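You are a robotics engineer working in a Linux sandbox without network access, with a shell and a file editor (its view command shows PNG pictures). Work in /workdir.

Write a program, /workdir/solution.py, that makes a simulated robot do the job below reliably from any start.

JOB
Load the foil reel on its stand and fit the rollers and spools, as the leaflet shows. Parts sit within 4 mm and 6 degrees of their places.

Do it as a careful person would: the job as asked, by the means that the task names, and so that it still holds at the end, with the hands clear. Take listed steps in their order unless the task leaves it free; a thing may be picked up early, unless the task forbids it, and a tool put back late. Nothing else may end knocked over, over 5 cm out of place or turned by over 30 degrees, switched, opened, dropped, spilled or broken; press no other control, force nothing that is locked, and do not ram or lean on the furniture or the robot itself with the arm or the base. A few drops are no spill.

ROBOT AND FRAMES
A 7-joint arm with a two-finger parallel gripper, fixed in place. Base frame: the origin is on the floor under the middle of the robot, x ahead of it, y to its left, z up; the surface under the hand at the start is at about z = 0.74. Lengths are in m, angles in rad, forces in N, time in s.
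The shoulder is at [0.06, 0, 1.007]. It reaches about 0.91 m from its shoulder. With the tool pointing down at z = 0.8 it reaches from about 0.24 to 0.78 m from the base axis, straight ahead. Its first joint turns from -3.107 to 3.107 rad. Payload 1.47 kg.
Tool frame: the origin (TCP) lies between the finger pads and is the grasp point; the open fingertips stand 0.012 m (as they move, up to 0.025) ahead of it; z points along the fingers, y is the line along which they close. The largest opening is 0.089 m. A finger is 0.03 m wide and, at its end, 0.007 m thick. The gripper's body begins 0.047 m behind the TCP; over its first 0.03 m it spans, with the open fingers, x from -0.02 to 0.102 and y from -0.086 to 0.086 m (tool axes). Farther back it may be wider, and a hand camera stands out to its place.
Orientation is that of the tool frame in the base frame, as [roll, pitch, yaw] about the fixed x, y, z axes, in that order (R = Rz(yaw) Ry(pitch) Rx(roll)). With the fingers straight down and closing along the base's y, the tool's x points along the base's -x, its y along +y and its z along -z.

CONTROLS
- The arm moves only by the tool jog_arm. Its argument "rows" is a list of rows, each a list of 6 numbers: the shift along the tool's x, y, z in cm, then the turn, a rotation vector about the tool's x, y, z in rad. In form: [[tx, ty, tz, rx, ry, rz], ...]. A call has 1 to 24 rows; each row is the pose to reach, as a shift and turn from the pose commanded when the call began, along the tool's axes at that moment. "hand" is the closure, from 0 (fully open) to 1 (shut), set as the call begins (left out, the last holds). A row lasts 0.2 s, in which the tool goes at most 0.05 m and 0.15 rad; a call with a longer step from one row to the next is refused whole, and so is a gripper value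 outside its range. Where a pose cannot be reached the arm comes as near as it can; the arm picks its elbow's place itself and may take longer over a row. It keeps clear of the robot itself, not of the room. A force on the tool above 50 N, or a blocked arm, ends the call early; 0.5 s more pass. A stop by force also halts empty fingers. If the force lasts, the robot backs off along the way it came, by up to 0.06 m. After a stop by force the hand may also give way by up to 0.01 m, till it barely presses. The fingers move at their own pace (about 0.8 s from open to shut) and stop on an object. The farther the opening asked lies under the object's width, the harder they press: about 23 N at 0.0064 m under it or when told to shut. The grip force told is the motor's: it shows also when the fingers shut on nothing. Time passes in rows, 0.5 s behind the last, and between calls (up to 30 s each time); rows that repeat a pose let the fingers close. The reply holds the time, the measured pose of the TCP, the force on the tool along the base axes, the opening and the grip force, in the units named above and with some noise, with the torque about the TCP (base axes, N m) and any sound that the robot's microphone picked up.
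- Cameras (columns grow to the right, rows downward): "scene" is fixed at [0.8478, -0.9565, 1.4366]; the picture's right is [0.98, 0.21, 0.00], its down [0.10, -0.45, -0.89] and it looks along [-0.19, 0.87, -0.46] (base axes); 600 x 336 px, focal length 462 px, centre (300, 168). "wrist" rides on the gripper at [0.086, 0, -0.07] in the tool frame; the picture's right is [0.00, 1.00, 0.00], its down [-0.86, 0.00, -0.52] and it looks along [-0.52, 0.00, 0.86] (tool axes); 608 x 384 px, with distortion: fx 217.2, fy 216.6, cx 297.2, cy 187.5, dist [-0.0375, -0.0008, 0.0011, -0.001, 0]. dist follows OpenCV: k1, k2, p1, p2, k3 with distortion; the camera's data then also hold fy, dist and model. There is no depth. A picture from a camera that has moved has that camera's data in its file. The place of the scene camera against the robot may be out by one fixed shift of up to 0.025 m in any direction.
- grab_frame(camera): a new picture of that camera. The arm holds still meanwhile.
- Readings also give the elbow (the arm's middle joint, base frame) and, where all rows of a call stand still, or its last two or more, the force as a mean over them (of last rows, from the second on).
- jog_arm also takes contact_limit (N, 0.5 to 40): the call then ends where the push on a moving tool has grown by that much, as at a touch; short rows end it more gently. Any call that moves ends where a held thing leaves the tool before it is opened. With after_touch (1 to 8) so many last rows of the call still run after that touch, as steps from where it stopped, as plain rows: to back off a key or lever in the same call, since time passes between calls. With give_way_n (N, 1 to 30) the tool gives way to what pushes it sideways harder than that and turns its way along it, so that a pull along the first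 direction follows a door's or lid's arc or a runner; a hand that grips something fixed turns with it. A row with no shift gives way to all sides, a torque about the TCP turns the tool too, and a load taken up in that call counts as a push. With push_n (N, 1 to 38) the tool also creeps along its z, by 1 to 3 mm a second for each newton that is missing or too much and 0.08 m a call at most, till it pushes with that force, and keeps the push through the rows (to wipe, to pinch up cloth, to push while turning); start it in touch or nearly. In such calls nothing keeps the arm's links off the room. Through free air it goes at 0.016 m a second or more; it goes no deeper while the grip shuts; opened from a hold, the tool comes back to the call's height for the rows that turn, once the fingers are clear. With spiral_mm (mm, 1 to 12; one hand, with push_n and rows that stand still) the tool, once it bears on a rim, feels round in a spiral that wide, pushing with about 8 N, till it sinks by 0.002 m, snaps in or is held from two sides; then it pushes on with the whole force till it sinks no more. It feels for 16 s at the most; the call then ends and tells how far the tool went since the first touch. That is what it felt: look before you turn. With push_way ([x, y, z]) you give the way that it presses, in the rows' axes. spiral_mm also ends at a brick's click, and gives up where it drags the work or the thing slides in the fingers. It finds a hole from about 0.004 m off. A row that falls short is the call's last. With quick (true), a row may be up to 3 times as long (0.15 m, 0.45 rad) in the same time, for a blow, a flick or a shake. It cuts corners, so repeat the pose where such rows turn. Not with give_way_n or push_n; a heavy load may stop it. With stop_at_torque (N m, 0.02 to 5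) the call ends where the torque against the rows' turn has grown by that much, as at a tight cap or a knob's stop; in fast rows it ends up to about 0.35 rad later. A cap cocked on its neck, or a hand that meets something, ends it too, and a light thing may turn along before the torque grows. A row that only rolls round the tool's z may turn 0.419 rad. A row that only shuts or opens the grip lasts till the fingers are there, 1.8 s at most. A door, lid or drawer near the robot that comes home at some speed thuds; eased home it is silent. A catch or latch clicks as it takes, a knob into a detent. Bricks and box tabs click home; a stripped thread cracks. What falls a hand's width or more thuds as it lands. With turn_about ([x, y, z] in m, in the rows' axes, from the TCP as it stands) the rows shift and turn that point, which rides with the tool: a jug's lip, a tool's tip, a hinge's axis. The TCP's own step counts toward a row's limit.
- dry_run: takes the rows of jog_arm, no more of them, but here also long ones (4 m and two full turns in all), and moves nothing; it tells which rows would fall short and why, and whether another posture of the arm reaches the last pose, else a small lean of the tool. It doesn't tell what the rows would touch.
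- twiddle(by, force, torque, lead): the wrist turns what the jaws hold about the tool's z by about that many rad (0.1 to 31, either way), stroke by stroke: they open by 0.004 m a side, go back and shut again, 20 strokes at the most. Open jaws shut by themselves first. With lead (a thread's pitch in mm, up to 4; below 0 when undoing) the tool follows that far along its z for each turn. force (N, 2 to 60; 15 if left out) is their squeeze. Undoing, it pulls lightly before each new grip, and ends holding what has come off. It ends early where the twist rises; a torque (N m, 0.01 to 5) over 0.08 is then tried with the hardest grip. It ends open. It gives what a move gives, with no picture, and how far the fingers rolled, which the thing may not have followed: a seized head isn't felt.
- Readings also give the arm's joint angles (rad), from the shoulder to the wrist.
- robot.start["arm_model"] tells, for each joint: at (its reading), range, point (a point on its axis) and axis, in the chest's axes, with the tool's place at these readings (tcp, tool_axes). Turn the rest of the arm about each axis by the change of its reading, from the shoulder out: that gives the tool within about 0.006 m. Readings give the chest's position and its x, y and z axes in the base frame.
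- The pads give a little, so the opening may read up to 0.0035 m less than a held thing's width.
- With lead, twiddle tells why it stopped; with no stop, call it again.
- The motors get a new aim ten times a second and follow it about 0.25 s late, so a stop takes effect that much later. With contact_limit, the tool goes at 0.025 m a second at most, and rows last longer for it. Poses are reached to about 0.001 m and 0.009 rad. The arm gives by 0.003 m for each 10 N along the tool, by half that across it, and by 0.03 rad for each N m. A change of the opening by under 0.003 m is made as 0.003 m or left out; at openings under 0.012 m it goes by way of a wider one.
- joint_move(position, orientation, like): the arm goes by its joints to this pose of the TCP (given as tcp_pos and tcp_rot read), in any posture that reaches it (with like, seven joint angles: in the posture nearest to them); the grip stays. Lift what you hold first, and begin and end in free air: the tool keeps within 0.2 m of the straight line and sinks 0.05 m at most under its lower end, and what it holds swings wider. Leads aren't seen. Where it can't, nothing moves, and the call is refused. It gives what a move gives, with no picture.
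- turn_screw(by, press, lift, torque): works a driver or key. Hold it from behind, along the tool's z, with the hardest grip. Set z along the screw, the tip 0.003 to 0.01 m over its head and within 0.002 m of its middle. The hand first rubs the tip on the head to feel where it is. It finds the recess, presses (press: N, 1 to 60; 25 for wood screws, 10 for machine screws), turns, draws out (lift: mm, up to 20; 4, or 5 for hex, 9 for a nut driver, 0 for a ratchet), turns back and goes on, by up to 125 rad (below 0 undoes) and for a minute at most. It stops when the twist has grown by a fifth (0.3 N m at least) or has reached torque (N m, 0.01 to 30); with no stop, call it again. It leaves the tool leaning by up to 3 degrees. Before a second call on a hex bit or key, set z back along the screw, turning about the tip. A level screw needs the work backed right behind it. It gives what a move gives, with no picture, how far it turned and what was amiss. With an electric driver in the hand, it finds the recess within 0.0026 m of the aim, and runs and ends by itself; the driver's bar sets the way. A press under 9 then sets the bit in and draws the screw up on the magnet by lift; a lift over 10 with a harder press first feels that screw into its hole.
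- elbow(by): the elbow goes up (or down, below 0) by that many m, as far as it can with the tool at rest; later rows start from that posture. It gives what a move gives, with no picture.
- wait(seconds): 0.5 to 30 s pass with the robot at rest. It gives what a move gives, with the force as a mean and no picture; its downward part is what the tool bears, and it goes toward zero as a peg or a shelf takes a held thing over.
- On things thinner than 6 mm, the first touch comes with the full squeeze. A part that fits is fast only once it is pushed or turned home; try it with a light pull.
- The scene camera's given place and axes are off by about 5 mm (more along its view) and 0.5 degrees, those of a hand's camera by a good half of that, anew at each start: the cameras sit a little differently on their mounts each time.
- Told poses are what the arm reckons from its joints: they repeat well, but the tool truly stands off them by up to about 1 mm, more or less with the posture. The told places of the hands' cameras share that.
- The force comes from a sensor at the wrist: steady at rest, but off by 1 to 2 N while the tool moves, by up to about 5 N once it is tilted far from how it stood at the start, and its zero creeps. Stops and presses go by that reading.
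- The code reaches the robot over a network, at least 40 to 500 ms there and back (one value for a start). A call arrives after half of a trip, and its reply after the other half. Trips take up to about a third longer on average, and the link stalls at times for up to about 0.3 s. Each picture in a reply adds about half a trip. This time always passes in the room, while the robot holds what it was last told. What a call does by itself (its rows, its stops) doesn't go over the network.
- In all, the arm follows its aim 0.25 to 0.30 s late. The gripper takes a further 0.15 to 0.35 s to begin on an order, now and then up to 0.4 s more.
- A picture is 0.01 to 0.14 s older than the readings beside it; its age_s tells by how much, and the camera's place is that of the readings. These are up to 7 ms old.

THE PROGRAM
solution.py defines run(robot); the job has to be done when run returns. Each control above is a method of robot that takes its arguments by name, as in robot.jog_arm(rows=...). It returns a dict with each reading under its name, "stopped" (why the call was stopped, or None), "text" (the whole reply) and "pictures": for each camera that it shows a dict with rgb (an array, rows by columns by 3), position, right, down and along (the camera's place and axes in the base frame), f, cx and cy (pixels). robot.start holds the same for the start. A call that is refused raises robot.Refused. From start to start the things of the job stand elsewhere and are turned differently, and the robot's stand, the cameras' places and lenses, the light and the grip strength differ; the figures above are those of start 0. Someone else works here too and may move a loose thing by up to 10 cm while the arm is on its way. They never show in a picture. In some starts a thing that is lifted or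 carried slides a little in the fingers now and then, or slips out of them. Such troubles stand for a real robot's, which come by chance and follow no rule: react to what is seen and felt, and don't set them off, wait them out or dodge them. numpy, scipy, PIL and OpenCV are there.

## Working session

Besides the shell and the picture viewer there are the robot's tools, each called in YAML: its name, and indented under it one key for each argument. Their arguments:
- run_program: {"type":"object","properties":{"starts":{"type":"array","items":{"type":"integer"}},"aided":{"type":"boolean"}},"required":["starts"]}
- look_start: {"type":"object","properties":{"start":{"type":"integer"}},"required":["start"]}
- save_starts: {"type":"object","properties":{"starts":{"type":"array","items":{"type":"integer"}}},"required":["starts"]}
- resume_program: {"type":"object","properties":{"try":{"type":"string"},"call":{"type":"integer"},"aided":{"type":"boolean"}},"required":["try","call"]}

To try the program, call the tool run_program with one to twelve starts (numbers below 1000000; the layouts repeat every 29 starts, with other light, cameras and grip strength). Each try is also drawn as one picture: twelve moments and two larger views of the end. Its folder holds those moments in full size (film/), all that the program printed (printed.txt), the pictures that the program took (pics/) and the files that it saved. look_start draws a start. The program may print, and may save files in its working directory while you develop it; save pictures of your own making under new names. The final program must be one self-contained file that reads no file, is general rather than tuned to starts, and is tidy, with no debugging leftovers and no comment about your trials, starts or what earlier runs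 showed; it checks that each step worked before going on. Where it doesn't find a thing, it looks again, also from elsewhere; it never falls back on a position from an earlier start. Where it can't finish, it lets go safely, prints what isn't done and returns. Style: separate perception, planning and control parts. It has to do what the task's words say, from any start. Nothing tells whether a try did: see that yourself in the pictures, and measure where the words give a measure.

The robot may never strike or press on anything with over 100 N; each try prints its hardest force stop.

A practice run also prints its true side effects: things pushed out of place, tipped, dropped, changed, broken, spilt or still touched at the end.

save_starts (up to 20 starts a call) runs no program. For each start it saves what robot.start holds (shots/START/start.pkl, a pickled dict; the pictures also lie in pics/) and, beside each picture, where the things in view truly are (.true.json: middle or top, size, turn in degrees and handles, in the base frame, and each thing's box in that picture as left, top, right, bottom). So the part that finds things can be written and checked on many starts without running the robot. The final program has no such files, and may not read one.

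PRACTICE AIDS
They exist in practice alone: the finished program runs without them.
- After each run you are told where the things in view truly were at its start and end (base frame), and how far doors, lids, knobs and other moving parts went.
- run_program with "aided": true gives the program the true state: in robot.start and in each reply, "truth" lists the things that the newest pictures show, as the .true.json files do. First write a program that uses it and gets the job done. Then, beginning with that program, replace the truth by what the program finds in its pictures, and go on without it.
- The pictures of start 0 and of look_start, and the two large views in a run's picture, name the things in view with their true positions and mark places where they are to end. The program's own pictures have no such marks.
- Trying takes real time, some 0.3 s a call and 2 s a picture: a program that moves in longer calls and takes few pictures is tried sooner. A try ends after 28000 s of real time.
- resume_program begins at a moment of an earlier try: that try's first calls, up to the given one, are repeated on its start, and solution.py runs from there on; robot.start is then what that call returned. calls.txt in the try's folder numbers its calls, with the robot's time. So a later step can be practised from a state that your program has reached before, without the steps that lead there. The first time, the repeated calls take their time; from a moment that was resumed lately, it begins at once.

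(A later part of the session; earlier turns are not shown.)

```bash
cd /workdir && cat src/d_planning.py
```

```text
# =============================================================================
# Planning
# =============================================================================

class Kinematics:
    """The arm's joints, from the robot's own description; poses are in the base frame."""

    LOW = np.array([-2.9, -1.0, -0.1, 0.45, -2.9, -1.2, -2.93])
    HIGH = np.array([2.9, 1.9, 0.1, 3.06, 2.9, 2.85, 2.93])
    MOVING = [0, 1, 3, 4, 5, 6]  # the third joint stays at zero, which keeps the elbow up

    def __init__(self, start):
        model = start["arm_model"]
        chest = pose(np.array(start["chest axes"], float).T, 1000 * np.array(start["chest position"]))
        self.at = np.array(model["at"])
        self.points = apply(chest, 1000 * np.array(model["point"]))
        self.axes = unit(np.array(model["axis"]) @ chest[:3, :3].T)
        self.tool = tool_pose(start)
        self.shoulder = self.points[1]
        self.camera = invert(self.tool) @ View(start["pictures"]["wrist"]).told

    def forward(self, joints):
        """Tool poses, and a point on and the direction of each joint's axis, for rows of joint angles."""
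        T = np.tile(np.eye(4), (len(joints), 1, 1))
        points, axes = [], []
        for point, axis, angle in zip(self.points, self.axes, (joints - self.at).T):
            points.append(T[:, :3, :3] @ point + T[:, :3, 3])
            axes.append(T[:, :3, :3] @ axis)
            cross = np.cross(np.eye(3), axis)
            R = np.eye(3) + np.sin(angle)[:, None, None] * cross + (1 - np.cos(angle))[:, None, None] * (cross @ cross)
            T[:, :3, 3] += np.einsum("nij,nj->ni", T[:, :3, :3], point - R @ point)
            T[:, :3, :3] = T[:, :3, :3] @ R
        return T @ self.tool, np.stack(points, 1), np.stack(axes, 1)

    def track(self, goals, seeds, rounds=16):
        """The joint angles near the seeds that reach the goals, and what each posture costs."""
        joints = np.array(seeds, float)
        joints[:, 2] = 0
        reached = np.zeros(len(joints), bool)
        for _ in range(rounds):
            todo = np.flatnonzero(~reached)
            if not len(todo):
                break
            T, points, axes = self.forward(joints[todo])
            twist = Rotation.from_matrix(goals[todo, :3, :3] @ T[:, :3, :3].transpose(0, 2, 1)).as_rotvec()
            error = np.hstack([(goals[todo, :3, 3] - T[:, :3, 3]) / 300, twist])
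            J = np.concatenate([np.cross(axes, T[:, None, :3, 3] - points) / 300, axes], 2)[:, self.MOVING]
            step = (J @ np.linalg.solve(J.transpose(0, 2, 1) @ J + 2e-4 * np.eye(6), error[..., None]))[..., 0]
            step *= 0.6 / np.maximum(np.abs(step).max(1, keepdims=True), 0.6)
            joints[np.ix_(todo, self.MOVING)] += step
            joints[:, 3] = np.maximum(joints[:, 3], self.LOW[3] - 0.03)
            reached[todo] = np.abs(error).max(1) < 1e-3
        margins = np.minimum(joints - self.LOW, self.HIGH - joints)[:, self.MOVING]
        straightness = np.maximum(0.55 - np.abs(joints[:, 5]), 0)  # a straight wrist cannot turn every way
        cost = (6 * np.sum(np.maximum(0.35 - margins, 0) ** 2, 1) + 8 * straightness ** 2
                + 0.05 * joints[:, 4] ** 2 + 0.2 * (joints[:, 5] < 0))
        return joints, np.where(reached & (margins.min(1) > 0), cost, np.inf)

    def solve_with_wrist(self, goals, bend):
        wrist = goals[:, :3, 3] - 230 * goals[:, :3, 2] - self.shoulder
        heading = np.arctan2(wrist[:, 1], wrist[:, 0])
        outward = np.column_stack([np.cos(heading), np.sin(heading), 0 * heading])
        pointing = goals[:, :3, 2]
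        ahead, aside = np.sum(pointing * outward, 1), np.cross(outward, pointing)[:, 2]
        elbow = np.interp(np.linalg.norm(wrist, axis=1), [250, 450, 600, 700], [2.7, 2.0, 1.3, 0.8])
        dip = np.interp(elbow, [0.8, 2.7], [0.3, 1.2])
        seeds = np.column_stack([
            heading, dip + np.pi / 2 - elbow, 0 * heading, elbow,
            np.arctan2(bend * aside, bend * (-np.cos(dip) * pointing[:, 2] - np.sin(dip) * ahead)),
            bend * np.arccos(np.clip(np.cos(dip) * ahead - np.sin(dip) * pointing[:, 2], -0.9, 0.95)), 0 * heading])
        turned = self.forward(seeds)[0][:, :3, :3].transpose(0, 2, 1) @ goals[:, :3, :3]
        seeds[:, 6] = np.arctan2(turned[:, 1, 0] - turned[:, 0, 1], turned[:, 0, 0] + turned[:, 1, 1])
        joints, _ = self.track(goals, seeds)
        joints[:, [4, 6]] = (joints[:, [4, 6]] + np.pi) % (2 * np.pi) - np.pi
        return self.track(goals, joints, 1)

    def solve(self, goals):
        """An easy posture for each goal, and its cost (infinite where there is none)."""
        goals = np.array(goals)
        joints, cost = self.solve_with_wrist(goals, 1)
        poor = np.flatnonzero((cost > 0.5) & (joints[:, 5] < 1.3) & (joints[:, 3] > self.LOW[3]))
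        if len(poor):
            other, price = self.solve_with_wrist(goals[poor], -1)
            better = price < cost[poor]
            joints[poor[better]], cost[poor[better]] = other[better], price[better]
        return joints, cost

    def links(self, joints):
        """Centres and radii of balls that cover the wrist and the forearm."""
        T, points, axes = self.forward(joints)
        balls = [(T[:, :3, 3] - back * T[:, :3, 2], 50) for back in (175, 215, 255)]
        balls += [(points[:, 4] - back * axes[:, 4], 55) for back in (70, 150, 230, 310)]
        balls += [(points[:, 4], 72), (points[:, 3], 75)]
        return np.stack([centre for centre, _ in balls], 1), np.array([radius for _, radius in balls])


class Room:
    """How far the points of the work space are from the nearest of some solids, kept on a grid."""

    CORNER, STEP, SHAPE = np.array([-600.0, -270.0, -22.0]), 2.5, np.array([500, 264, 128])
    RANGE, GRAIN = 25.0, 0.2

    def __init__(self, solids, base=None):
        self.grid = np.full(self.SHAPE, self.RANGE / self.GRAIN, np.int8) if base is None else base.grid.copy()
        self.bulky = [solid for solid in solids if solid.reach > 18] + ([] if base is None else base.bulky)
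        self.slack = 0.0
        for solid in solids:
            low, high = (np.clip(np.ceil((corner - self.CORNER) / self.STEP), 0, self.SHAPE).astype(int)
                         for corner in (solid.corners.min(0) - self.RANGE, solid.corners.max(0) + self.RANGE))
            for x in range(low[0], high[0], 16):
                cells = np.s_[x:min(x + 16, high[0]), low[1]:high[1], low[2]:high[2]]
                distance = solid.distance(self.CORNER + self.STEP * np.moveaxis(np.mgrid[cells], 0, -1))
                self.grid[cells] = np.minimum(self.grid[cells], np.round(np.maximum(distance, -9) / self.GRAIN))

    def eased(self, slack):
        """The same room with every gap taken to be wider, for moves that may graze things."""
        room = copy.copy(self)
        room.slack = slack
        return room

    def gaps(self, cloud, poses):
        """The least distance of the cloud from the solids, at each of the poses."""
        poses = np.array(poses)
        turns = (poses[:, :3, :3] / self.STEP).astype(np.float32)
        cells = turns @ cloud.T.astype(np.float32) + ((poses[:, :3, 3] - self.CORNER) / self.STEP)[..., None].astype(np.float32)
        cells = np.clip(cells, 0, (self.SHAPE - 1).astype(np.float32)[:, None])
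        index = (cells + 0.5).astype(np.int32)
        distance = self.grid[index[:, 0], index[:, 1], index[:, 2]].astype(np.float32)
        least = distance.min(1, keepdims=True)
        close = (distance < least + 2 / self.GRAIN) & (np.abs(least * self.GRAIN - 4) < 6)
        distance[close] = ndimage.map_coordinates(self.grid, cells.transpose(1, 0, 2)[:, close], np.float32, order=1)
        return distance.min(1) * self.GRAIN + self.slack

    def ball_gap(self, centres, radii):
        return min((solid.distance(centres) - radii).min() for solid in self.bulky)


class Grasp:
    """A way to hold a part: its pose in the tool frame and the opening at which the pads touch it.

    top is the way in the tool frame that had best point up, for a part heavy enough to swing round between the pads.
    In a makeshift grasp the part may turn as the pads close, so it only serves to move the part to a better place.
    """

    def __init__(self, hold, width, cost=0.0, top=(0, 0, 0), makeshift=False):
        self.hold, self.width, self.cost, self.top, self.makeshift = hold, width, cost, top, makeshift


def on_pad(points, tip, margin):
    """The share of the points (tool x and z) that lie on the pad by at least the margin."""
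    return np.mean((np.abs(points[:, 0]) < PAD_HALF - margin) & (points[:, 2] < tip - margin)
                   & (points[:, 2] > tip - PAD_LENGTH + margin))


def round_grasps(kind):
    """Grasps across a round stretch, with the tool leaning along the part's axis by various angles."""
    grasps = []
    for (low, high, radius), lean in itertools.product(kind.sections, range(-180, 180, 15)):
        tip, turned = tip_ahead(2 * radius), turn(rad(lean) * Y)
        stretch = np.linspace(max(low, (low + high) / 2 - 18), min(high, (low + high) / 2 + 18), 13)
        for across, deep in itertools.product((-13, -11, -7, 0, 7, 11, 13), (2.5, 4, 6.5, 10, 15, 21)):
            hold = shift(across, 0, tip - deep) @ turned @ shift(0, 0, -(low + high) / 2)
            line = apply(hold, stretch[:, None] * Z)
            shares = [on_pad(line, tip, margin) for margin in (0, 2, 4, 6)]
            if shares[0] < 0.65:
                continue
            ends = on_pad(line[[0, -1]], tip, 1) if kind is SPOOL else 1  # only its flanges touch the pads
            lever = abs(apply(hold, kind.balance * Z)[0])
            cost = 3 * (1 - np.mean(shares)) + 1.5 * (1 - ends) + 0.01 * lever + 0.3 * abs(np.sin(2 * rad(lean)))
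            grasps.append(Grasp(hold, 2 * radius, cost + 0.005 * abs(deep - 12)))
    return grasps


def wall_grasps(kind):
    """Grasps of the reel by its wall, with one corner of a pad in the core and the tool askew so as to pass the shaft.

    The pads are tilted till that corner bears on the core too, and so the reel cannot droop.
    """
    grasps = []
    for (skew, deep, cost), camera, inner in itertools.product(
            ((40, 19, 0.2), (45, 19, 0), (50, 18, 1)), (-1, 1), (-1, 1)):
        a = rad(skew)
        half_chord = deep / np.sin(2 * a)
        corner = deep * np.tan(a) - half_chord
        level = np.sqrt(kind.bore ** 2 - half_chord ** 2)
        tilt = np.arcsin((np.sqrt(kind.bore ** 2 - corner ** 2) - level) / deep)
        width = (kind.radius - level) * np.cos(tilt)
        pointing = np.array([np.sin(a) * camera, 0, -np.cos(a)])
        tip = np.array([camera * (corner + PAD_HALF * np.cos(a)), width / 2, PAD_HALF * np.sin(a) - deep])
        hold = invert(shift(0, level, kind.half_length) @ turn(tilt * X)
                      @ frame(tip - tip_ahead(width) * pointing, pointing, -camera * inner * np.cross(Y, pointing)))
        grasps.append(Grasp(hold, width, cost, hold[:3, 1]))
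    return grasps


@functools.lru_cache(maxsize=None)
def grasps_of(kind):
    """The usual grasps of a kind, in which no more of the hand than the pads comes near it, best first."""
    grasps = wall_grasps(kind) if kind is REEL else round_grasps(kind)
    gaps = [kind.solid(grasp.hold).distance(hand_cloud(grasp.width + 6)).min() for grasp in grasps]
    for grasp, gap in zip(grasps, gaps):
        grasp.cost += 0.4 * max(2.5 - gap, 0)
    return sorted((grasp for grasp, gap in zip(grasps, gaps) if gap > 1.4), key=lambda grasp: grasp.cost)


def pinch(points):
    """How the pads meet a thing, from its points as seen from the fingertips: (middle, width, cost); None if they would lose it.

    The thing should not taper off towards the pads' edges, and the pads should touch it across from each other.
    """
    inset = np.minimum(PAD_HALF - np.abs(points[:, 0]), PAD_LENGTH / 2 - np.abs(points[:, 2] + PAD_LENGTH / 2))
    if inset.max() < 3:
        return None
    between_pads = points[inset > 0]
    low, high = between_pads[:, 1].min(), between_pads[:, 1].max()
    tapers = [(high - low - np.ptp(points[inset > margin, 1])) / (2 * margin) if inset.max() > margin else 1
              for margin in (1.5, 3, 4.5, 6)]
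    touches = [between_pads[np.abs(between_pads[:, 1] - side) < 0.15][:, ::2] for side in (low, high)]
    skew = np.linalg.norm(touches[0][:, None] - touches[1], axis=-1).min() / max(high - low, 1)
    if np.mean(tapers[:2]) > 0.8 or skew > 0.5 or not 4 < high - low < MAX_OPENING - 12:
        return None
    return (low + high) / 2, high - low, 1 + 4 * np.mean(np.minimum(tapers, 1)) + 4 * skew + 0.02 * (high - low)


class Move:
    """A tool pose with its posture; where a part is taken or left, also the opening to come with and the part's path."""

    def __init__(self, tool, joints, cost=0.0):
        self.tool, self.joints, self.cost = tool, joints, cost
        self.gape = self.carry = None


class Load:
    """What travels with the tool: points on it, how low it may swing, and the grasp if a part is held."""

    def __init__(self, cloud, floor, grasp=None):
        self.cloud, self.floor = cloud, floor
        self.top = np.array(grasp.top if grasp else (0, 0, 0), float)
        self.dread = 4.0 if grasp else 0.0  # the cost of each mm of height, from which a part might fall


class HoleHunt:
    """Where a hole may be, across the way into it, given the spots at which the part has met its rim."""

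    def __init__(self, centre, way, sight):
        axes = frame([0, 0, 0], way, sight)[:3, :2]  # a view places a thing worst along its line of sight
        steps = np.array(list(itertools.product(np.arange(-4, 4.1, 0.25), np.arange(-2.5, 2.6, 0.25))))
        self.spots = centre + steps @ axes.T
        self.odds = (1 + np.sum((steps / [1.3, 0.7]) ** 2, 1) / 3) ** -2.5

    def after_miss(self, spot):
        """The likeliest spot, now that this one has failed."""
        self.odds *= 1 - 0.92 * np.exp(-(np.linalg.norm(self.spots - spot, axis=1) / 0.85) ** 4)
        return self.spots[self.odds.argmax()]


class Planner:
    """Chooses grasps, postures and paths, in the board frame, from what the scene holds."""

    STAND_OFF, LIFT, FREE = 42.0, 25.0, 18.0
    BENT = 0.25  # the wrist's angle from which the tool's pose tells its joints apart
    EASY = 5.0  # the cost up to which a plan has room for the usual errors
    UP = [shift(LIFT * Z)]
    TAKING, LEAVING = (16, 11, 7, 4), (9, 6, 4)  # by how much the jaws may be wider than the part

    def __init__(self, kinematics, scene):
        self.kinematics, self.scene = kinematics, scene
        self.fixtures = Room([s for s in STAND + HOLDERS if s.reach > 3] + CRADLES + KEEP_OUT + [BOARD, TABLE])
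        self.last_room = [], self.fixtures
        self.shunned = []  # tool poses at which a part could not be taken or left

    def shun(self, move):
        self.shunned.append(move.tool)

    def room(self, without=None):
        """The fixtures with all the parts whose places are known, but one."""
< truncated lines 279-437 >
...6 if part.kind is REEL else 1.4)
        if like is not None:
            at = like.tool @ grasp.hold
            goal = max(goals, key=lambda goal: goal[:3, 2] @ at[:3, 2])
            lean, moves = max(angle_between(goal[:3, 2], at[:3, 2]), 1e-6), []
            for askew in (0, 1, 2) if part.kind is REEL else (0,):  # its core has some degrees of play on the cone
                axis = goal[:3, 2] + min(rad(askew) / lean, 1) * (at - goal)[:3, 2]
                move = self.near(like, frame(goal[:3, 3], axis, at[:3, 0]) @ invert(at))
                move.gape, move.carry = like.gape, carry
                if is_close(move.tool, like.tool, 2, 3):
                    return move
                moves.append((0.3 * askew + self.vet(move, grasp, part.kind, room, carry, self.LEAVING), move))
            cost, move = min(moves, key=lambda entry: entry[0])
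            if np.isfinite(cost):
                return move
        options = self.options([grasp], self.spins(goals), room)[0]
        return self.cheapest(options, np.inf, grasp, part.kind, room, carry, self.LEAVING)

    def free_spots(self, part, near):
        """A few spots on the board that have room for the part and are easy to reach, best first."""
        foot = apply(invert(self.scene.board), self.kinematics.shoulder)
        spots = np.array([(x, y, 0.0) for x in range(-380, 381, 20) for y in range(-120, 121, 20)])
        others = [s for s in self.scene.solids(part) if s.reach > 3]
        clear = np.min([solid.distance(spots + 5 * Z) for solid in others], 0) - part.kind.body.reach
        merit = np.minimum(clear, 55) - 0.15 * np.abs(np.linalg.norm((spots - foot)[:, :2], axis=1) - 560)
        merit -= 0.02 * np.linalg.norm(spots - near, axis=1)
        chosen = []
        for k in np.argsort(-merit):
            if clear[k] > 8 and len(chosen) < 3 and all(np.linalg.norm(spots[k] - spot) > 70 for spot in chosen):
                chosen.append(spots[k])
        return chosen

    def over_free_spot(self, part, tool, joints):
        """A move that takes the tool, turned as it is, to well above a free spot."""
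        spots = self.free_spots(part, tool[:3, 3]) or [tool[:3, 3]]
        return self.near(Move(tool, joints), shift(spots[0] + (2 * part.kind.body.reach + 40) * Z - tool[:3, 3]))

    def resting_places(self, part, near):
        """Lists of poses in which the part could be set down: its cradle if that is free, then lists at one free spot each."""
        places = [[shift(spot + height * Z) @ turn(yaw * Z) @ turn(rad(tilt) * Y)
                   for yaw in (rad(np.arange(0, 360, 45)) if tilt % 180 else [0])]
                  for (tilt, height), spot in itertools.product(part.kind.rests[:2], self.free_spots(part, near))]
        if part.kind in (CONE, REEL, ROLLER):
            others = [other.solid() for other in self.scene.parts if other is not part and other.pose is not None]
            if all(solid.distance(apply(part.cradle, part.kind.cloud)).min() > 8 for solid in others):
                places.insert(0, [part.cradle])
        return places

    def deepest_pinch(self, part, points, tips, room):
        """The pinch that has the fingertips as far under the given pose as there is room for; None if there is none."""
        for drop in range(int(min(10, tips[2, 3] - TABLE_Z)), -3, -1):
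            lowered = shift(-drop * Z) @ tips
            met = pinch(apply(invert(lowered), points))
            if met:
                middle, width, cost = met
                tool = lowered @ shift(0, middle, -tip_ahead(width))
                if room.gaps(hand_cloud(width + 6), [tool])[0] > 1.1:
                    return Grasp(invert(tool) @ self.spins([part.pose])[0], width, cost, makeshift=True)
        return None

    def pinches(self, part):
        """Makeshift grasps for a part that lies out of the way of the usual ones.

        The pads' corners are tried on it from all sides, then round the best of those poses.
        """
        room, chance, count = self.room(part), np.random.default_rng(len(self.shunned)), 8000
        points = apply(part.pose, part.kind.body.surface(max(0.8, part.kind.radius / 12)))
        angles = np.column_stack([chance.normal(180, 25, count), chance.uniform(110, 195, count), chance.uniform(0, 360, count)])
        trials = [pose(R, spot + PAD_HALF * R[:, 0]) for R, spot in
                  zip(Rotation.from_euler("zyz", angles, degrees=True).as_matrix(), chance.choice(points, count))]
        found = []
        for most in (1000, 300, 300, 300):
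            strains = self.kinematics.solve(self.in_base(trials) @ shift(0, 0, -tip_ahead(2 * part.kind.radius)))[1]
            for k in np.flatnonzero(np.isfinite(strains))[:most]:
                grasp = self.deepest_pinch(part, points, trials[k], room)
                if grasp:
                    found.append((grasp.cost + strains[k], grasp, trials[k]))
            if not found:
                break
            found.sort(key=lambda entry: entry[0])
            trials = [tips @ nudge(chance.normal(0, spreads_of(1, 5))) for _ in range(60) for _, _, tips in found[:12]]
        return [grasp for _, grasp, _ in found[:200]]

    def relocation(self, part, grasps):
        """How to take the part by one of the grasps and set it down where an easy straight plan exists; None if there is no way."""
        kind, room = part.kind, self.room(part)
        lift = self.lift(part, room)
        options = zip(grasps, self.options(grasps, self.spins(self.both_ways(part.pose, kind is REEL)), room))
        options = sorted(((grasp, takes) for grasp, takes in options if takes), key=lambda pair: pair[0].cost + pair[1][0][0])
        usable = (grasp for grasp, takes in options if self.cheapest(takes[:6], np.inf, grasp, kind, room, lift, self.TAKING))
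        grasps = sorted(itertools.islice(usable, 90), key=lambda grasp: grasp.cost)
        plans = []
        for places in self.resting_places(part, part.pose[:3, 3]) if grasps else ():
            places = [place for place in places if np.abs(apply(place, kind.cloud).mean(0) - part.pose[:3, 3]).max() > 15]
            for _ in range(4):
                goals = [goal for place in places for goal in self.both_ways(place, kind.reversible)]
                plan = goals and self.transfer(part, grasps, part.pose, lift, goals, self.UP, room)
                if not plan:
                    break
                at = plan[2].tool @ plan[0].hold
                onward = self.plan(part, at)
                if onward:
                    plans.append((sum(step.cost for step in plan + onward), plan))
                    if sum(step.cost for step in onward) < self.EASY:
                        return min(plans, key=lambda entry: entry[0])[1]
                places = [place for place in places if place[:3, 2] @ at[:3, 2] < 0.99
                          and (place[:3, 2] @ at[:3, 2] > -0.99 or not kind.reversible)]
        return min(plans, key=lambda entry: entry[0])[1] if plans else None

    # ----- looking and travelling

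    def sights(self, part):
        """Sights (target, azimuth, dip, distance) of the whole part, slantwise to its axis, the most open ones first."""
        target, distance = part.pose[:3, 3], 130 + 1.5 * part.kind.body.reach
        outward = unit(target - apply(invert(self.scene.board), self.kinematics.shoulder))
        points, hiders = apply(part.pose, part.kind.cloud[::3]), self.scene.solids(part) + [BOARD]

        def merit(way):
            hidden = np.any([solid.hides(target - distance * heading(*way), points) for solid in hiders], 0)
            return 0.15 * heading(*way) @ outward - 0.002 * way[1] - hidden.mean()

        axis = np.degrees(np.arctan2(part.pose[1, 2], part.pose[0, 2]))
        ways = [max((azimuth, 55), (azimuth, 75), key=merit) for azimuth in axis + np.arange(45, 360, 90)]
        return [(target, azimuth, dip, distance) for azimuth, dip in sorted(ways, key=merit, reverse=True)]

    def lookout(self, target, azimuth, dip, distance, joints, cloud):
        """A pose from which the hand's camera sees the target from about that far, looking about that way."""
        aim, room = frame(target, heading(azimuth, dip)), self.room()
        views = [(aim @ turn(rad(off) * np.array([np.cos(side), np.sin(side), 0])) @ turn(roll * Z)
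                  @ shift(0, 0, -distance * far) @ turn(-rad(10) * X), 0.04 * off + 2 * (far - 1))
                 for off in (0, 15, 30) for side in rad(np.arange(0, 360 if off else 1, 60))
                 for roll in rad(np.arange(0, 360, 20)) for far in (1, 1.2, 1.5)]
        tools = np.array([camera for camera, _ in views]) @ invert(self.kinematics.camera)
        postures, cost = self.kinematics.solve(self.in_base(tools))
        cost += [price for _, price in views] + 0.7 * (1 + tools[:, 2, 2]) + 0.1 * np.abs(postures - joints).max(1)
        for k in np.argsort(cost)[:np.isfinite(cost).sum()]:
            if room.gaps(cloud[::3], tools[[k]])[0] > self.FREE + 2 and self.arm_gap(room, postures[[k]]) > 25:
                return Move(tools[k], postures[k])
        return None

    def floors(self, held):
        """How low the hand may swing: clear of loose parts wherever they may be, else of the missing ones, else at all."""
        loose = [part for part in self.scene.parts if part is not held and not part.seated]
        missing = [part for part in loose if part.pose is None]
        return sorted({max([2 * part.kind.radius + 15 for part in parts], default=TABLE_Z)
                       for parts in ([] if held else loose, missing, [])}, reverse=True)

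    def is_straight_run(self, tool, joints, goal, cloud):
        """Whether the tool may go straight from where it is to a goal close by."""
        if is_close(tool, goal.tool, 6, 5):
            return True
        if not is_close(tool, goal.tool, 150, 25):
            return False
        poses = self.path(tool, [goal.tool @ invert(tool)])
        gaps = self.room().gaps(cloud, poses)
        return gaps.min() > min(gaps[0] - 0.5, gaps[-1] - 0.5, 3) and self.follow(poses, joints) is not None

    def exits(self, move, load, room):
        """Ways straight out into free air from a move, as (cost, the move at their end)."""
        gap = room.gaps(load.cloud, [move.tool])[0]
        headroom = apply(move.tool, load.cloud)[:, 2].min() - load.floor
        found = [(0, move)] if gap > self.FREE and headroom > 0 else []
        others = [unit(way) for way in itertools.product((-1, 0, 1), (-1, 0, 1), (0, 1)) if any(way[:2])]
        for rank, way in enumerate([Z, -move.tool[:3, 2]] + others):
            poses = [shift(length * way) @ move.tool for length in range(0, 211, 7)]
            gaps = room.gaps(load.cloud[::2], poses)
            joints, cost = self.kinematics.track(self.in_base(poses), np.tile(move.joints, (len(poses), 1)))
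            jumps = np.abs(np.diff(joints, axis=0, prepend=joints[:1])).max(1)
            sound = np.cumprod((gaps > min(gap - 0.5, 6)) & np.isfinite(cost) & (jumps < 0.25))
            found += [(7 * k + 15 * min(rank, 2), Move(poses[k], joints[k])) for k in (2, 4, 7, 11, 16, 22, 30)
                      if sound[k] and gaps[k] > self.FREE and headroom + 7 * k * way[2] > 0]
        return sorted(found, key=lambda entry: entry[0])

    @staticmethod
    def sweep(corners):
        """Closely spaced postures from each corner to the next."""
        return np.vstack([np.linspace(a, b, int(np.abs(b - a).max() / 0.025) + 2) for a, b in zip(corners, corners[1:])])

    def swing_is_free(self, corners, load, room):
        """Whether the arm may go by its joints through these postures."""
        joints = self.sweep(corners)
        tools = invert(self.scene.board) @ self.kinematics.forward(joints)[0]
        upright = tools[:, 2, :3] @ load.top
        return (tools[:, 2, 3].min() > TABLE_Z and tools[:, 2, 2].max() < 0.4 and upright.min() > upright[[0, -1]].min() - 0.25
                and (tools[:, 2, :3] @ load.cloud[::4].T + tools[:, 2, 3:]).min() > load.floor - 8
                and all(room.gaps(load.cloud[::4], tools[k::5]).min() > self.FREE - 4 for k in range(min(5, len(tools))))
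                and self.arm_gap(room, joints[::2]) > 10)

    def route(self, start, goal, load, room):
        """A way from start to goal: (end of the straight way out, postures to swing through, start of the way in)."""
        pairs = [(a + b + 0.5 * max(a, b), out, entry)
                 for (a, out), (b, entry) in itertools.product(self.exits(start, load, room), self.exits(goal, load, room))]
        if not pairs:
            return None
        pairs.sort(key=lambda pair: pair[0])
        chance, direct, bent = np.random.default_rng(0), min(len(pairs), 100), 3000
        pairs = pairs[:direct] + [pairs[int(len(pairs) * share ** 3)] for share in chance.random(bent)]
        outs, entries = (np.array([pair[k].joints for pair in pairs]) for k in (1, 2))
        spreads = np.r_[np.zeros(direct), np.maximum(0.7 * chance.random(bent) ** 1.5 - 0.03, 0)]
        bends = spreads[:, None] * (chance.normal(size=outs.shape) * [0.7, 1, 0, 1, 1, 1, 0.5] - [0, 0.3, 0, 0, 0, 0, 0])
        vias = outs + chance.uniform(0.25, 0.75, (len(outs), 1)) * (entries - outs) + bends
        probes = np.hstack([a + share * (b - a) for a, b in ((outs, vias), (entries, vias)) for share in (0.2, 0.5, 0.8)] + [vias])
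        tools = (invert(self.scene.board) @ self.kinematics.forward(probes.reshape(-1, 7))[0]).reshape(len(vias), -1, 4, 4)
        cost = [pair[0] for pair in pairs] + 30 * (spreads > 0) + 250 * np.linalg.norm(bends, axis=1)
        cost += load.dread * tools[..., 2, 3].max(1)
        sound = np.all((vias > self.kinematics.LOW + 0.05) & (vias < self.kinematics.HIGH - 0.05), 1)
        order = [k for k in np.argsort(cost) if not spreads[k] or (sound[k] and abs(vias[k, 5]) > self.BENT)]
        for batch in np.array_split(order, 20):
            gaps = room.gaps(load.cloud[::12], np.vstack(tools[batch])).reshape(len(batch), -1).min(1)
            for k in batch[gaps > self.FREE - 4]:
                corners = [outs[k], vias[k], entries[k]] if spreads[k] else [outs[k], entries[k]]
                if self.swing_is_free(corners, load, room):
                    return pairs[k][1], corners, pairs[k][2]
        return None

    def legs(self, corners, most):
        """A swing cut into runs of postures in which no joint turns by much more than most; none ends with a straight wrist."""
        runs = []
        for start, end in zip(corners, corners[1:]):
            postures = self.sweep([start, end])
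            stops = np.union1d(np.flatnonzero(np.abs(postures[:, 5]) > self.BENT), [0, len(postures) - 1])
            count = int(np.max(np.abs(end - start) / most)) + 1
            cuts = [stops[np.abs(stops - k).argmin()] for k in np.linspace(0, len(postures) - 1, count + 1)]
            runs += [postures[a:b + 1] for a, b in zip(cuts, cuts[1:]) if b > a]
        return runs
```

```bash
cd /workdir && sed -n 275,440p src/d_planning.py
```

```text
        self.shunned.append(move.tool)

    def room(self, without=None):
        """The fixtures with all the parts whose places are known, but one."""
        parts = [part for part in self.scene.parts if part.pose is not None and part is not without]
        state = [(part.kind, part.pose.tobytes()) for part in parts]
        if state != self.last_room[0]:
            self.last_room = state, Room([part.solid() for part in parts], self.fixtures)
        return self.last_room[1]

    def in_base(self, poses):
        return self.scene.board @ np.array(poses)

    def arm_gap(self, room, joints):
        centres, radii = self.kinematics.links(np.array(joints))
        from_column = np.linalg.norm((centres[:, :3] - self.kinematics.shoulder)[..., :2], axis=-1).min() - 150
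        return min(room.ball_gap(apply(invert(self.scene.board), centres), radii), from_column)

    def follow(self, poses, joints):
        """The postures along the poses, starting from joints; None where the arm cannot follow."""
        path, cost = self.kinematics.track(self.in_base(poses), np.tile(joints, (len(poses), 1)))
        return path if np.isfinite(cost).all() and np.abs(np.diff(path, axis=0)).max() < 0.3 else None

    def near(self, move, corner):
        """The move that lies off another by corner."""
        tool = corner @ move.tool
        return Move(tool, self.kinematics.track(self.in_base([tool]), [move.joints])[0][0])

    @staticmethod
    def path(tool, corners):
        """Tool poses along straight legs, through the corners given as moves away from tool."""
        poses = [tool]
        for corner in corners:
            start, end = poses[-1], corner @ tool
            count = int(np.linalg.norm((end - start)[:3, 3]) / 8) + 1
            poses += [between(start, end, (k + 1) / count) for k in range(count)]
        return poses

    # ----- taking and leaving parts

    @staticmethod
    def both_ways(at, reversible):
        return [at, at @ turn(np.pi * X)] if reversible else [at]

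    @staticmethod
    def spins(poses):
        """The poses turned all round their z axes, one of each with its x axis as far up as it goes."""
        return np.array([at @ turn(roll * Z) for at in poses for roll in
                         np.arctan2(at[2, 1], at[2, 0]) * (abs(at[2, 2]) < 0.95) + rad(np.arange(0, 360, 10))])

    @staticmethod
    def squeeze_cost(gap):
        return np.where(gap > 0.8, 0.05 * np.maximum(6 - gap, 0) ** 2, np.inf)

    def options(self, grasps, spins, room):
        """For each grasp, the tool poses on the spins that are free and in reach, cheapest first."""
        tools = spins[None] @ np.array([invert(grasp.hold) for grasp in grasps])[:, None]
        up = tools[..., 2, :]
        tops = np.array([[grasp.top] for grasp in grasps])
        heel = np.sum(tops * (tops - up[..., :3]), -1)
        cost = 0.5 * (1 + up[..., 2]) + 0.3 * np.abs(up[..., 1]) + np.maximum(-up[..., 0], 0) + 6 * heel
        cost[(up[..., 2] > 0.2) | (up[..., 3] - 47 * up[..., 2] - 40 * np.abs(up[..., 1]) < TABLE_Z)] = np.inf
        for tool in self.shunned:
            cost += 1.5 * (np.abs((tools - tool) * [1, 1, 1, 0.02]).max((-2, -1)) < 0.3)
        tight = np.zeros(cost.shape)
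        for k, grasp in enumerate(grasps):
            hopeful = np.isfinite(cost[k])
            if hopeful.any():
                tight[k, hopeful] = self.squeeze_cost(room.gaps(hand_cloud(grasp.width + 4)[::3], tools[k, hopeful]))
        hopeful = np.isfinite(cost + tight)
        joints = np.zeros(cost.shape + (7,))
        if hopeful.any():
            joints[hopeful], strain = self.kinematics.solve(self.in_base(tools[hopeful]))
            cost[hopeful] += strain
            cost += 3 * np.any(tops, -1) * (joints[..., 5] < 0)  # to flip the wrist would turn the part over
        return [[(cost[g, k] + tight[g, k], Move(tools[g, k], joints[g, k], cost[g, k]))
                 for k in np.argsort(cost[g] + tight[g]) if np.isfinite(cost[g, k] + tight[g, k])]
                for g in range(len(grasps))]

    def vet(self, move, grasp, kind, room, carry, spares):
        """What it costs in tight spots to come with open jaws to a part's pose and to carry it along carry."""
        back, carried = self.path(move.tool, [shift(-self.STAND_OFF * move.tool[:3, 2])]), self.path(move.tool, carry)
        least = room.gaps(hand_cloud(grasp.width), carried).min()
        solid = kind.solid(grasp.hold)
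        best = np.inf
        for spare in spares if least > 0.8 else ():
            gape = min(grasp.width + spare, MAX_OPENING)
            own = min(solid.distance(hand_cloud(gape) - way * Z).min() for way in (0, 8, 16, 28)) + room.slack
            cost = (self.squeeze_cost(min(least, room.gaps(hand_cloud(gape), back).min()))
                    + self.squeeze_cost(own + 6 - min(spares[0] / 2, 5)))
            if own > 1 and cost < best:
                best, move.gape, move.carry = float(cost), gape, carry
        if np.isfinite(best):
            paths = [self.follow(poses, move.joints) for poses in (back, carried)]
            if any(path is None for path in paths) or self.arm_gap(room, np.vstack(paths)) < 8 - 2 * room.slack:
                return np.inf
        return best

    def cheapest(self, options, ceiling, *terms):
        best = None
        for hope, move in options:
            if hope >= ceiling - 0.05:
                break
            move.cost += self.vet(move, *terms)
            if move.cost < ceiling:
                best, ceiling = move, move.cost
        return best

    @staticmethod
    def after(take, options):
        """The options with the cost of the swing from the take added."""
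        swings = [0.06 * np.abs(move.joints - take.joints).max() + 0.4 * (move.joints[5] * take.joints[5] < 0) for _, move in options]
        return sorted(((hope + swing, Move(move.tool, move.joints, move.cost + swing))
                       for (hope, move), swing in zip(options, swings)), key=lambda option: option[0])

    def transfer(self, part, grasps, source, lift, goals, carry, room):
        """The best of the grasps to take the part from source to one of the goals: (grasp, take, leave).

        lift and carry lead from the source and from the goal into free air.
        """
        sources, goals = self.spins(self.both_ways(source, part.kind is REEL)), self.spins(goals)
        best, ceiling, patience = None, np.inf, 4
        for first in range(0, len(grasps), 30):
            batch = grasps[first:first + 30]
            patience -= best is not None
            if batch[0].cost > ceiling - 0.2 or patience == 0:
                break
            pairs = [(g, t) for g, t in zip(batch, self.options(batch, sources, room)) if t]
            leaves = self.options([g for g, _ in pairs], goals, room) if pairs else []
            hopes = [(g.cost + t[0][0] + s[0][0], g, t, s) for (g, t), s in zip(pairs, leaves) if s]
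            for hope, grasp, takes, leaves in sorted(hopes, key=lambda entry: entry[0]):
                if hope > ceiling - 0.1:
                    break
                left = ceiling - grasp.cost
                take = self.cheapest(takes, left - leaves[0][0], grasp, part.kind, room, lift, self.TAKING)
                leave = take and self.cheapest(self.after(take, leaves), left - take.cost, grasp, part.kind, room, carry, self.LEAVING)
                if leave:
                    best, ceiling = (grasp, take, leave), grasp.cost + take.cost + leave.cost
        return best

    def lift(self, part, room):
        """The short straight move that best frees the part from what it lies on or under."""
        if part.engaged:
            return [shift((part.errors(part.pose)[0] - part.run) * part.way)]
        ways = [Z] + [unit(way) for way in itertools.product((-1, 0, 1), (-1, 0, 1), (1, 0.15)) if any(way[:2])]
        cloud = apply(part.pose, part.kind.cloud)
        gaps = np.array([room.gaps(cloud, [shift(length * way) for length in np.linspace(0, self.LIFT, 6)]) for way in ways])
        merit = 3 * np.minimum(gaps - gaps[:, :1], 0).min(1) + np.minimum(gaps[:, -1], 5) + 5 * np.array(ways)[:, 2]
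        return [shift(self.LIFT * ways[merit.argmax()])]

    def plan(self, part, source=None):
        """How to take the part from where it is straight to its seat; None if no grasp does both."""
        room = self.room(part)
        if source is not None:
            lift = self.UP
        else:
            source, lift = part.pose, [part.home_from(part.pose)] if part.engaged else self.lift(part, room)
        return self.transfer(part, grasps_of(part.kind), source, lift,
                             self.both_ways(part.goal, part.kind.reversible), part.lead_in, room)

    def leaving(self, part, grasp, goals, carry, like=None):
        """How to leave a part, held as it is, at one of the goals, preferably with the tool much as in like."""
        room = self.room(part).eased(2.6 if part.kind is REEL else 1.4)
        if like is not None:
            at = like.tool @ grasp.hold
            goal = max(goals, key=lambda goal: goal[:3, 2] @ at[:3, 2])
```

```bash
cd /workdir && cat src/e_control.py
```

```text
# =============================================================================
# Control
# =============================================================================

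class Setback(Exception):
    """A step did not work; the part is tried again from a fresh look."""


class Arm:
    """The robot's controls, in mm and poses of the base frame."""

    MOST_ROWS = 24

    def __init__(self, robot):
        self.robot, self.reading = robot, robot.start

    @property
    def tool(self):
        return tool_pose(self.reading)

    @property
    def joints(self):
        return np.array(self.reading["joint angles"], float)

    @property
    def opening(self):
        return 1000 * self.reading["opening"]

    @property
    def force(self):
        return np.array(self.reading["ft_force"], float)

    def call(self, control, **arguments):
        """Uses one of the controls; tells whether the call ran to its end."""
        try:
            self.reading = control(**arguments)
        except self.robot.Refused as refusal:
            raise Setback(f"the robot refused a move ({refusal})") from refusal
        return not self.reading["stopped"]

    def jog(self, poses, **options):
        """Goes through the poses, one to a row."""
        steps = [invert(self.tool) @ at for at in poses]
        rows = [[*map(float, step[:3, 3] / 10), *map(float, turn_vector(step))] for step in steps]
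        return self.call(self.robot.jog_arm, rows=rows, **options)

    def glide(self, goal, stride, **options):
        """Goes straight to the goal, by stride mm a row; tells whether nothing stopped it."""
        while True:
            start = self.tool
            way = invert(start) @ goal
            count = int(max(np.linalg.norm(way[:3, 3]) / stride, np.linalg.norm(turn_vector(way)) / 0.04)) + 1
            if not self.jog([between(start, goal, (k + 1) / count) for k in range(min(count, self.MOST_ROWS))], **options):
                return False
            if count <= self.MOST_ROWS:
                return True
            if np.abs(self.tool - start).max() < min(stride, 0.3):
                return False

    def trace(self, poses):
        """Follows closely spaced poses at a gentle pace; tells whether nothing stopped it."""
        steps = [max(np.linalg.norm((b - a)[:3, 3]) / 20, angle_of(a, b) / 0.09) for a, b in zip(poses, poses[1:])]
        progress = np.r_[0, np.cumsum(steps)]
        places = np.interp(np.linspace(0, progress[-1], int(progress[-1]) + 2)[1:], progress, np.arange(len(poses)))
        rows = [between(poses[int(k)], poses[min(int(k) + 1, len(poses) - 1)], k % 1) for k in places]
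        return all(self.jog(rows[k:k + self.MOST_ROWS]) for k in range(0, len(rows), self.MOST_ROWS))

    def swing(self, goal, joints):
        """Goes by the joints to the goal, unless the robot declines; tells whether nothing stopped it."""
        orientation = Rotation.from_matrix(goal[:3, :3]).as_euler("xyz")
        with contextlib.suppress(Setback):
            return self.call(self.robot.joint_move, position=(goal[:3, 3] / 1000).tolist(),
                             orientation=orientation.tolist(), like=joints.tolist())
        return True

    def run_leg(self, poses, joints, gently):
        """Goes along the poses, briskly by the joints or gently in rows, and ends in the given posture."""
        if not gently and not self.swing(poses[-1], joints):
            return False
        if not is_close(self.tool, poses[-1], 4, 2) and not self.trace(poses):
            return False
        return np.abs(self.joints - joints).max() < 0.15 or self.swing(poses[-1], joints)  # rows let the elbow stray

    def set_opening(self, opening):
        self.jog([self.tool], hand=float(np.clip(1 - opening / MAX_OPENING, 0, 1)))

    def pause(self):
        self.call(self.robot.wait, seconds=0.5)

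    def view(self, opening=None):
        picture = self.robot.grab_frame(camera="wrist")["pictures"]["wrist"]
        return View(picture, self.tool, self.opening if opening is None else opening)


class Hand:
    """Moves about the board, looks, and takes and leaves parts; poses are in the board frame."""

    STIFFNESS = 6.7  # N for each mm that the arm gives sideways
    SHUT = 2.5  # the opening under which nothing is between the pads
    BRISK_LEG, GENTLE_LEG = (0.9, 0.9, 0.9, 1.2, 1.2, 1.2, 3.0), (0.6, 0.9, 0.9, 1.2, 0.6, 0.9, 1.0)  # turns of the joints

    def __init__(self, arm, scene, planner):
        self.arm, self.scene, self.planner = arm, scene, planner
        self.board = None                # the board's pose by the newest view
        self.part = self.grasp = None    # what the hand holds, and how

    # ----- moving

    @property
    def tool(self):
        return invert(self.board) @ self.arm.tool

    def cloud(self):
        cloud = hand_cloud(max(self.arm.opening, 19))
        return np.vstack([cloud, apply(self.grasp.hold, self.part.kind.cloud)]) if self.part else cloud

    def mind_grip(self):
        """Notices a part that has left the fingers, and draws them clear of wherever it went."""
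        if self.part and self.arm.opening < (self.SHUT if self.grasp.makeshift else 0.6 * self.grasp.width):
            part = self.part
            self.let_go(min(self.grasp.width + 4, MAX_OPENING))
            part.lose(part.pose)
            raise Setback("it slipped out of the fingers")

    def glide(self, tool, stride, limit):
        """Goes straight to a pose unless the push on the tool grows by the limit; tells whether it got there."""
        free = self.arm.glide(self.board @ tool, stride, **({"contact_limit": limit} if limit else {}))
        if self.part and not free:
            self.arm.pause()
        self.mind_grip()
        return free

    def step(self, tool):
        """A move of a few mm, to ease a push or to correct the aim."""
        self.glide(tool, 1.5, None)

    def travel(self, goal):
        """Goes to the goal through free air, if it can high enough to pass over things whose place is in doubt."""
        start, room = Move(self.tool, self.arm.joints), self.planner.room()
        routes = (self.planner.route(start, goal, Load(self.cloud(), floor, self.grasp), room)
                  for floor in self.planner.floors(self.part))
        route = next(filter(None, routes), None)
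        if route is None:
            raise Setback("there is no free way there")
        out, corners, entry = route
        done = out is start or self.glide(out.tool, 5, 12)
        for postures in self.planner.legs(corners, self.GENTLE_LEG if self.part else self.BRISK_LEG):
            done = done and self.arm.run_leg(self.planner.kinematics.forward(postures)[0], postures[-1], bool(self.part))
        if done and not is_close(self.tool, entry.tool, 1.5, 1):
            done = is_close(self.tool, entry.tool, 25, 10) and self.glide(entry.tool, 3, 8)
        if not (done and (entry is goal or self.glide(goal.tool, 5, 8))):
            self.arm.pause()
            self.mind_grip()
            raise Setback("the arm was stopped on its way")

    def back_off(self, aside=(0, 0, 0)):
        """Draws the open fingers clear of what they are round."""
        goal = shift(aside) @ self.tool @ shift(0, 0, -self.planner.STAND_OFF)
        return any(self.glide(goal, 4, limit) for limit in (8, 12, 16))

    # ----- looking

    def look(self):
        self.mind_grip()
        held = [(self.part.kind, self.grasp.hold)] if self.part else []
        view = self.scene.register(self.arm.view(self.arm.opening + (1 if self.part else 0)), held)
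        self.board = view.board
        return view

    def views_of(self, *sights, look=None, enough=np.inf):
        """Views from those of the sights (target, azimuth, dip, distance) that the arm can get to."""
        views = []
        for sight in sights:
            move = len(views) < enough and self.planner.lookout(*sight, self.arm.joints, self.cloud())
            if move:
                with contextlib.suppress(Setback):
                    self.travel(move)
                    views.append((look or self.look)())
        return views

    # ----- taking and leaving a part

    def close_in(self, part, move, views):
        """Comes up to the part, looks at it closely and goes on to the move; gives the pose aimed at."""
        def short_of(distance):
            return part.pose @ invert(expected) @ move.tool @ shift(0, 0, -distance)

        expected, stand_off = part.pose, self.planner.STAND_OFF
        self.arm.set_opening(move.gape)
        try:
            self.travel(self.planner.near(move, shift(-stand_off * move.tool[:3, 2])))
        except Setback:
            self.planner.shun(move)
            raise
        part.pose = self.scene.close_check(part, self.look(), views)
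        if part.pose is None:
            part.lose(expected)
            raise Setback("it is not where it was")
        if np.abs(apply(part.pose, part.kind.cloud) - apply(expected, part.kind.cloud)).max() > 4:
            raise Setback("it has moved")
        self.glide(short_of(stand_off - 4), 3, 6)
        if not (self.glide(short_of(12), 3, 6) and self.glide(short_of(0), 1.5, 5)):
            if np.linalg.norm((self.tool - short_of(0))[:3, 3]) > 2:
                self.back_off()
                self.planner.shun(move)
                raise Setback("the fingers touched something")
            self.step(self.tool @ shift(0, 0, -0.7))
        return short_of(0)

    def pick(self, part, grasp, take, views):
        aimed = self.close_in(part, take, views)
        if grasp.makeshift:
            self.glide(shift(-1.5 * Z) @ self.tool, 0.5, 3)
        self.arm.set_opening(0)
        self.arm.pause()
        width = self.arm.opening + 0.7
        if width < self.SHUT + 1 if grasp.makeshift else abs(width - grasp.width) > 3.5:
            self.arm.set_opening(take.gape)
            self.back_off()
            self.planner.shun(take)
            raise Setback("the fingers did not close on it")
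        miss = invert(self.tool) @ aimed  # the pads centre the part and square it, but leave the rest of the miss
        hold = shift(miss[:3, 3] * [1, 0, 1]) @ turn(turn_vector(miss) * Y) @ grasp.hold
        self.part, self.grasp = part, Grasp(hold, grasp.width, top=grasp.top, makeshift=grasp.makeshift)
        part.pose = None

    def lift(self, carry):
        gripped = self.tool
        for corner in carry:
            any(self.glide(corner @ gripped, 3, limit) for limit in (15, 20))

    def let_go(self, gape, aside=(0, 0, 0)):
        self.part.pose = self.tool @ self.grasp.hold
        self.part = self.grasp = None
        self.arm.set_opening(gape)
        self.back_off(aside)

    def aim(self, leave, goals, corner):
        """Brings the held part to a corner of its path to a goal, by how it shows in the hand; gives the move onto the goal."""
        part, grasp = self.part, self.grasp
        for _ in range(4):
            start = self.planner.near(leave, corner)
            if self.planner.is_straight_run(self.tool, self.arm.joints, start, self.cloud()):
                self.glide(start.tool, 5, 8)
            else:
                self.travel(start)
            before = apply(grasp.hold, part.kind.cloud)
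            hold = self.scene.fit_held(part, grasp.hold, self.look())
            if hold is None:
                raise Setback("it does not show in the hand as it should")
            grasp.hold = hold
            leave = self.planner.leaving(part, grasp, goals, leave.carry, leave)
            if leave is None:
                raise Setback("it lies badly in the hand")
            if np.abs(apply(hold, part.kind.cloud) - before).max() < 2.5 and angle_of(self.tool, corner @ leave.tool) < 0.3:
                return leave
        raise Setback("it does not keep still in the hand")

    def put_down(self, leave, goal):
        """Lowers the held part at the goal until it bears on the board, and lets it go."""
        above = self.planner.UP[0]
        self.travel(self.planner.near(leave, above))
        if not self.grasp.makeshift:
            with contextlib.suppress(Setback):
                leave = self.aim(leave, [goal], above)
        if self.part:
            if self.glide(above @ leave.tool, 3, 6) and self.glide(shift(3 * Z) @ leave.tool, 2, 5):
                self.glide(shift(-9 * Z) @ leave.tool, 0.5, 2.5)
            part = self.part
            self.let_go(leave.gape)
            part.pose = at_rest(part.kind, part.pose)

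    def empty(self):
        """Sets down what the hand still holds."""
        part = self.part
        for places in self.planner.resting_places(part, self.tool[:3, 3]) if part else ():
            goals = [goal for place in places for goal in self.planner.both_ways(place, part.kind.reversible)]
            leave = self.planner.leaving(part, self.grasp, goals, self.planner.UP)
            if leave is not None:
                with contextlib.suppress(Setback):
                    self.put_down(leave, leave.tool @ self.grasp.hold)
            if self.part is None:
                return
        if self.part:
            with contextlib.suppress(Setback):
                self.travel(self.planner.over_free_spot(part, self.tool, self.arm.joints))
            with contextlib.suppress(Setback):
                self.glide(shift(-300 * Z) @ self.tool, 2, 4)
                self.let_go(min(self.grasp.width + 10, MAX_OPENING))

    # ----- seating a part

    def insert(self, home):
        """Runs the held part along its way until the tool is at home; tells whether the part may be let go."""
        def place():
            offset = self.tool[:3, 3] - home[:3, 3]
            return -offset @ way, offset - (offset @ way) * way

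        part = self.part
        way, pressed = part.way, part.threaded and not part.short
        beyond = 4 if pressed else 0 if part.short else 1
        # how near to home a blocked part may be let go, at once and after some tries: one that goes downwards slides on by itself
        at_once, at_last, tries = (2.2, 15, 3) if part.threaded else (6.5, 24, 1) if part.kind is SPOOL else (6.5, 0, 0)
        self.arm.pause()
        tare, (left, _) = self.arm.force, place()
        centre, hunt, rim, shove, stalls = np.zeros(3), None, np.inf, 12, 0
        for _ in range(28):
            entering = left > part.run - 36
            slow = entering or left < 12
            to = max(left - (14 if part.threaded else 7), -beyond) if slow else max(left - 45, 8)
            limit = shove if part.threaded and not entering else 6
            free = self.glide(shift(centre - to * way) @ home, 0.6 if slow else 2.5, limit)
            push, (left, beside) = (self.arm.force - tare) @ self.board[:3, :3], place()
            note("insert", left=left, free=free, push=push, beside=beside)
            resistance, blocked = -push @ way, not free or -push @ way > limit
            stalls += blocked and left < at_last
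            if (blocked and left < at_once) or (left < 2.2 and to == -beyond) or (left < 0.4 and not pressed) or stalls > tries:
                self.step(shift(-max(resistance, 0) / self.STIFFNESS * way) @ self.tool)
                return True
            sideways = push + resistance * way
            if np.linalg.norm(sideways) > (4 if blocked else 1.5):
                centre = beside + sideways / self.STIFFNESS
            elif blocked:
                if left < rim - 3:
                    hunt, rim = HoleHunt(centre, way, (home @ self.planner.kinematics.camera)[:3, 2]), left
                centre = hunt.after_miss(beside)
            if blocked:
                shove = min(shove + 3, 18)
                self.step(shift(-1.5 * way) @ self.tool)
                self.step(shift(centre - (left + 4) * way) @ home)
                left, _ = place()
        any(self.glide(shift(centre - part.run * way) @ home, 2.5, limit) for limit in (15, 20, 25))
        return False

    def seat(self, leave, engaged):
        """Takes the held part to its seat, by way of its lead-in unless it is on the last run already, and lets it go."""
        part = self.part
        goals = self.planner.both_ways(part.goal, part.kind.reversible)
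        inner, outer = part.lead_in[0], part.lead_in[1:]
        home = False
        if engaged:
            goal = part.home_from(self.tool @ self.grasp.hold) @ self.tool
            self.glide(shift(((self.tool - goal)[:3, 3] @ part.way) * part.way) @ goal, 1, 10)
            home = self.insert(goal)
        for corner in () if engaged else outer:
            leave = self.aim(leave, goals, corner)
            self.glide(inner @ leave.tool, 5, 8)
        try:
            for _ in range(3):
                if not home:
                    leave = self.aim(leave, goals, inner)
                    self.step(inner @ leave.tool)
                    home = self.insert(leave.tool)
            if not home:
                raise Setback("it would not go in")
        except Setback:
            if self.part:
                self.planner.shun(leave)
                for corner in outer:
                    self.glide(corner @ leave.tool, 5, 15)
            raise
        self.let_go(leave.gape, -2 * part.way * part.threaded)
```

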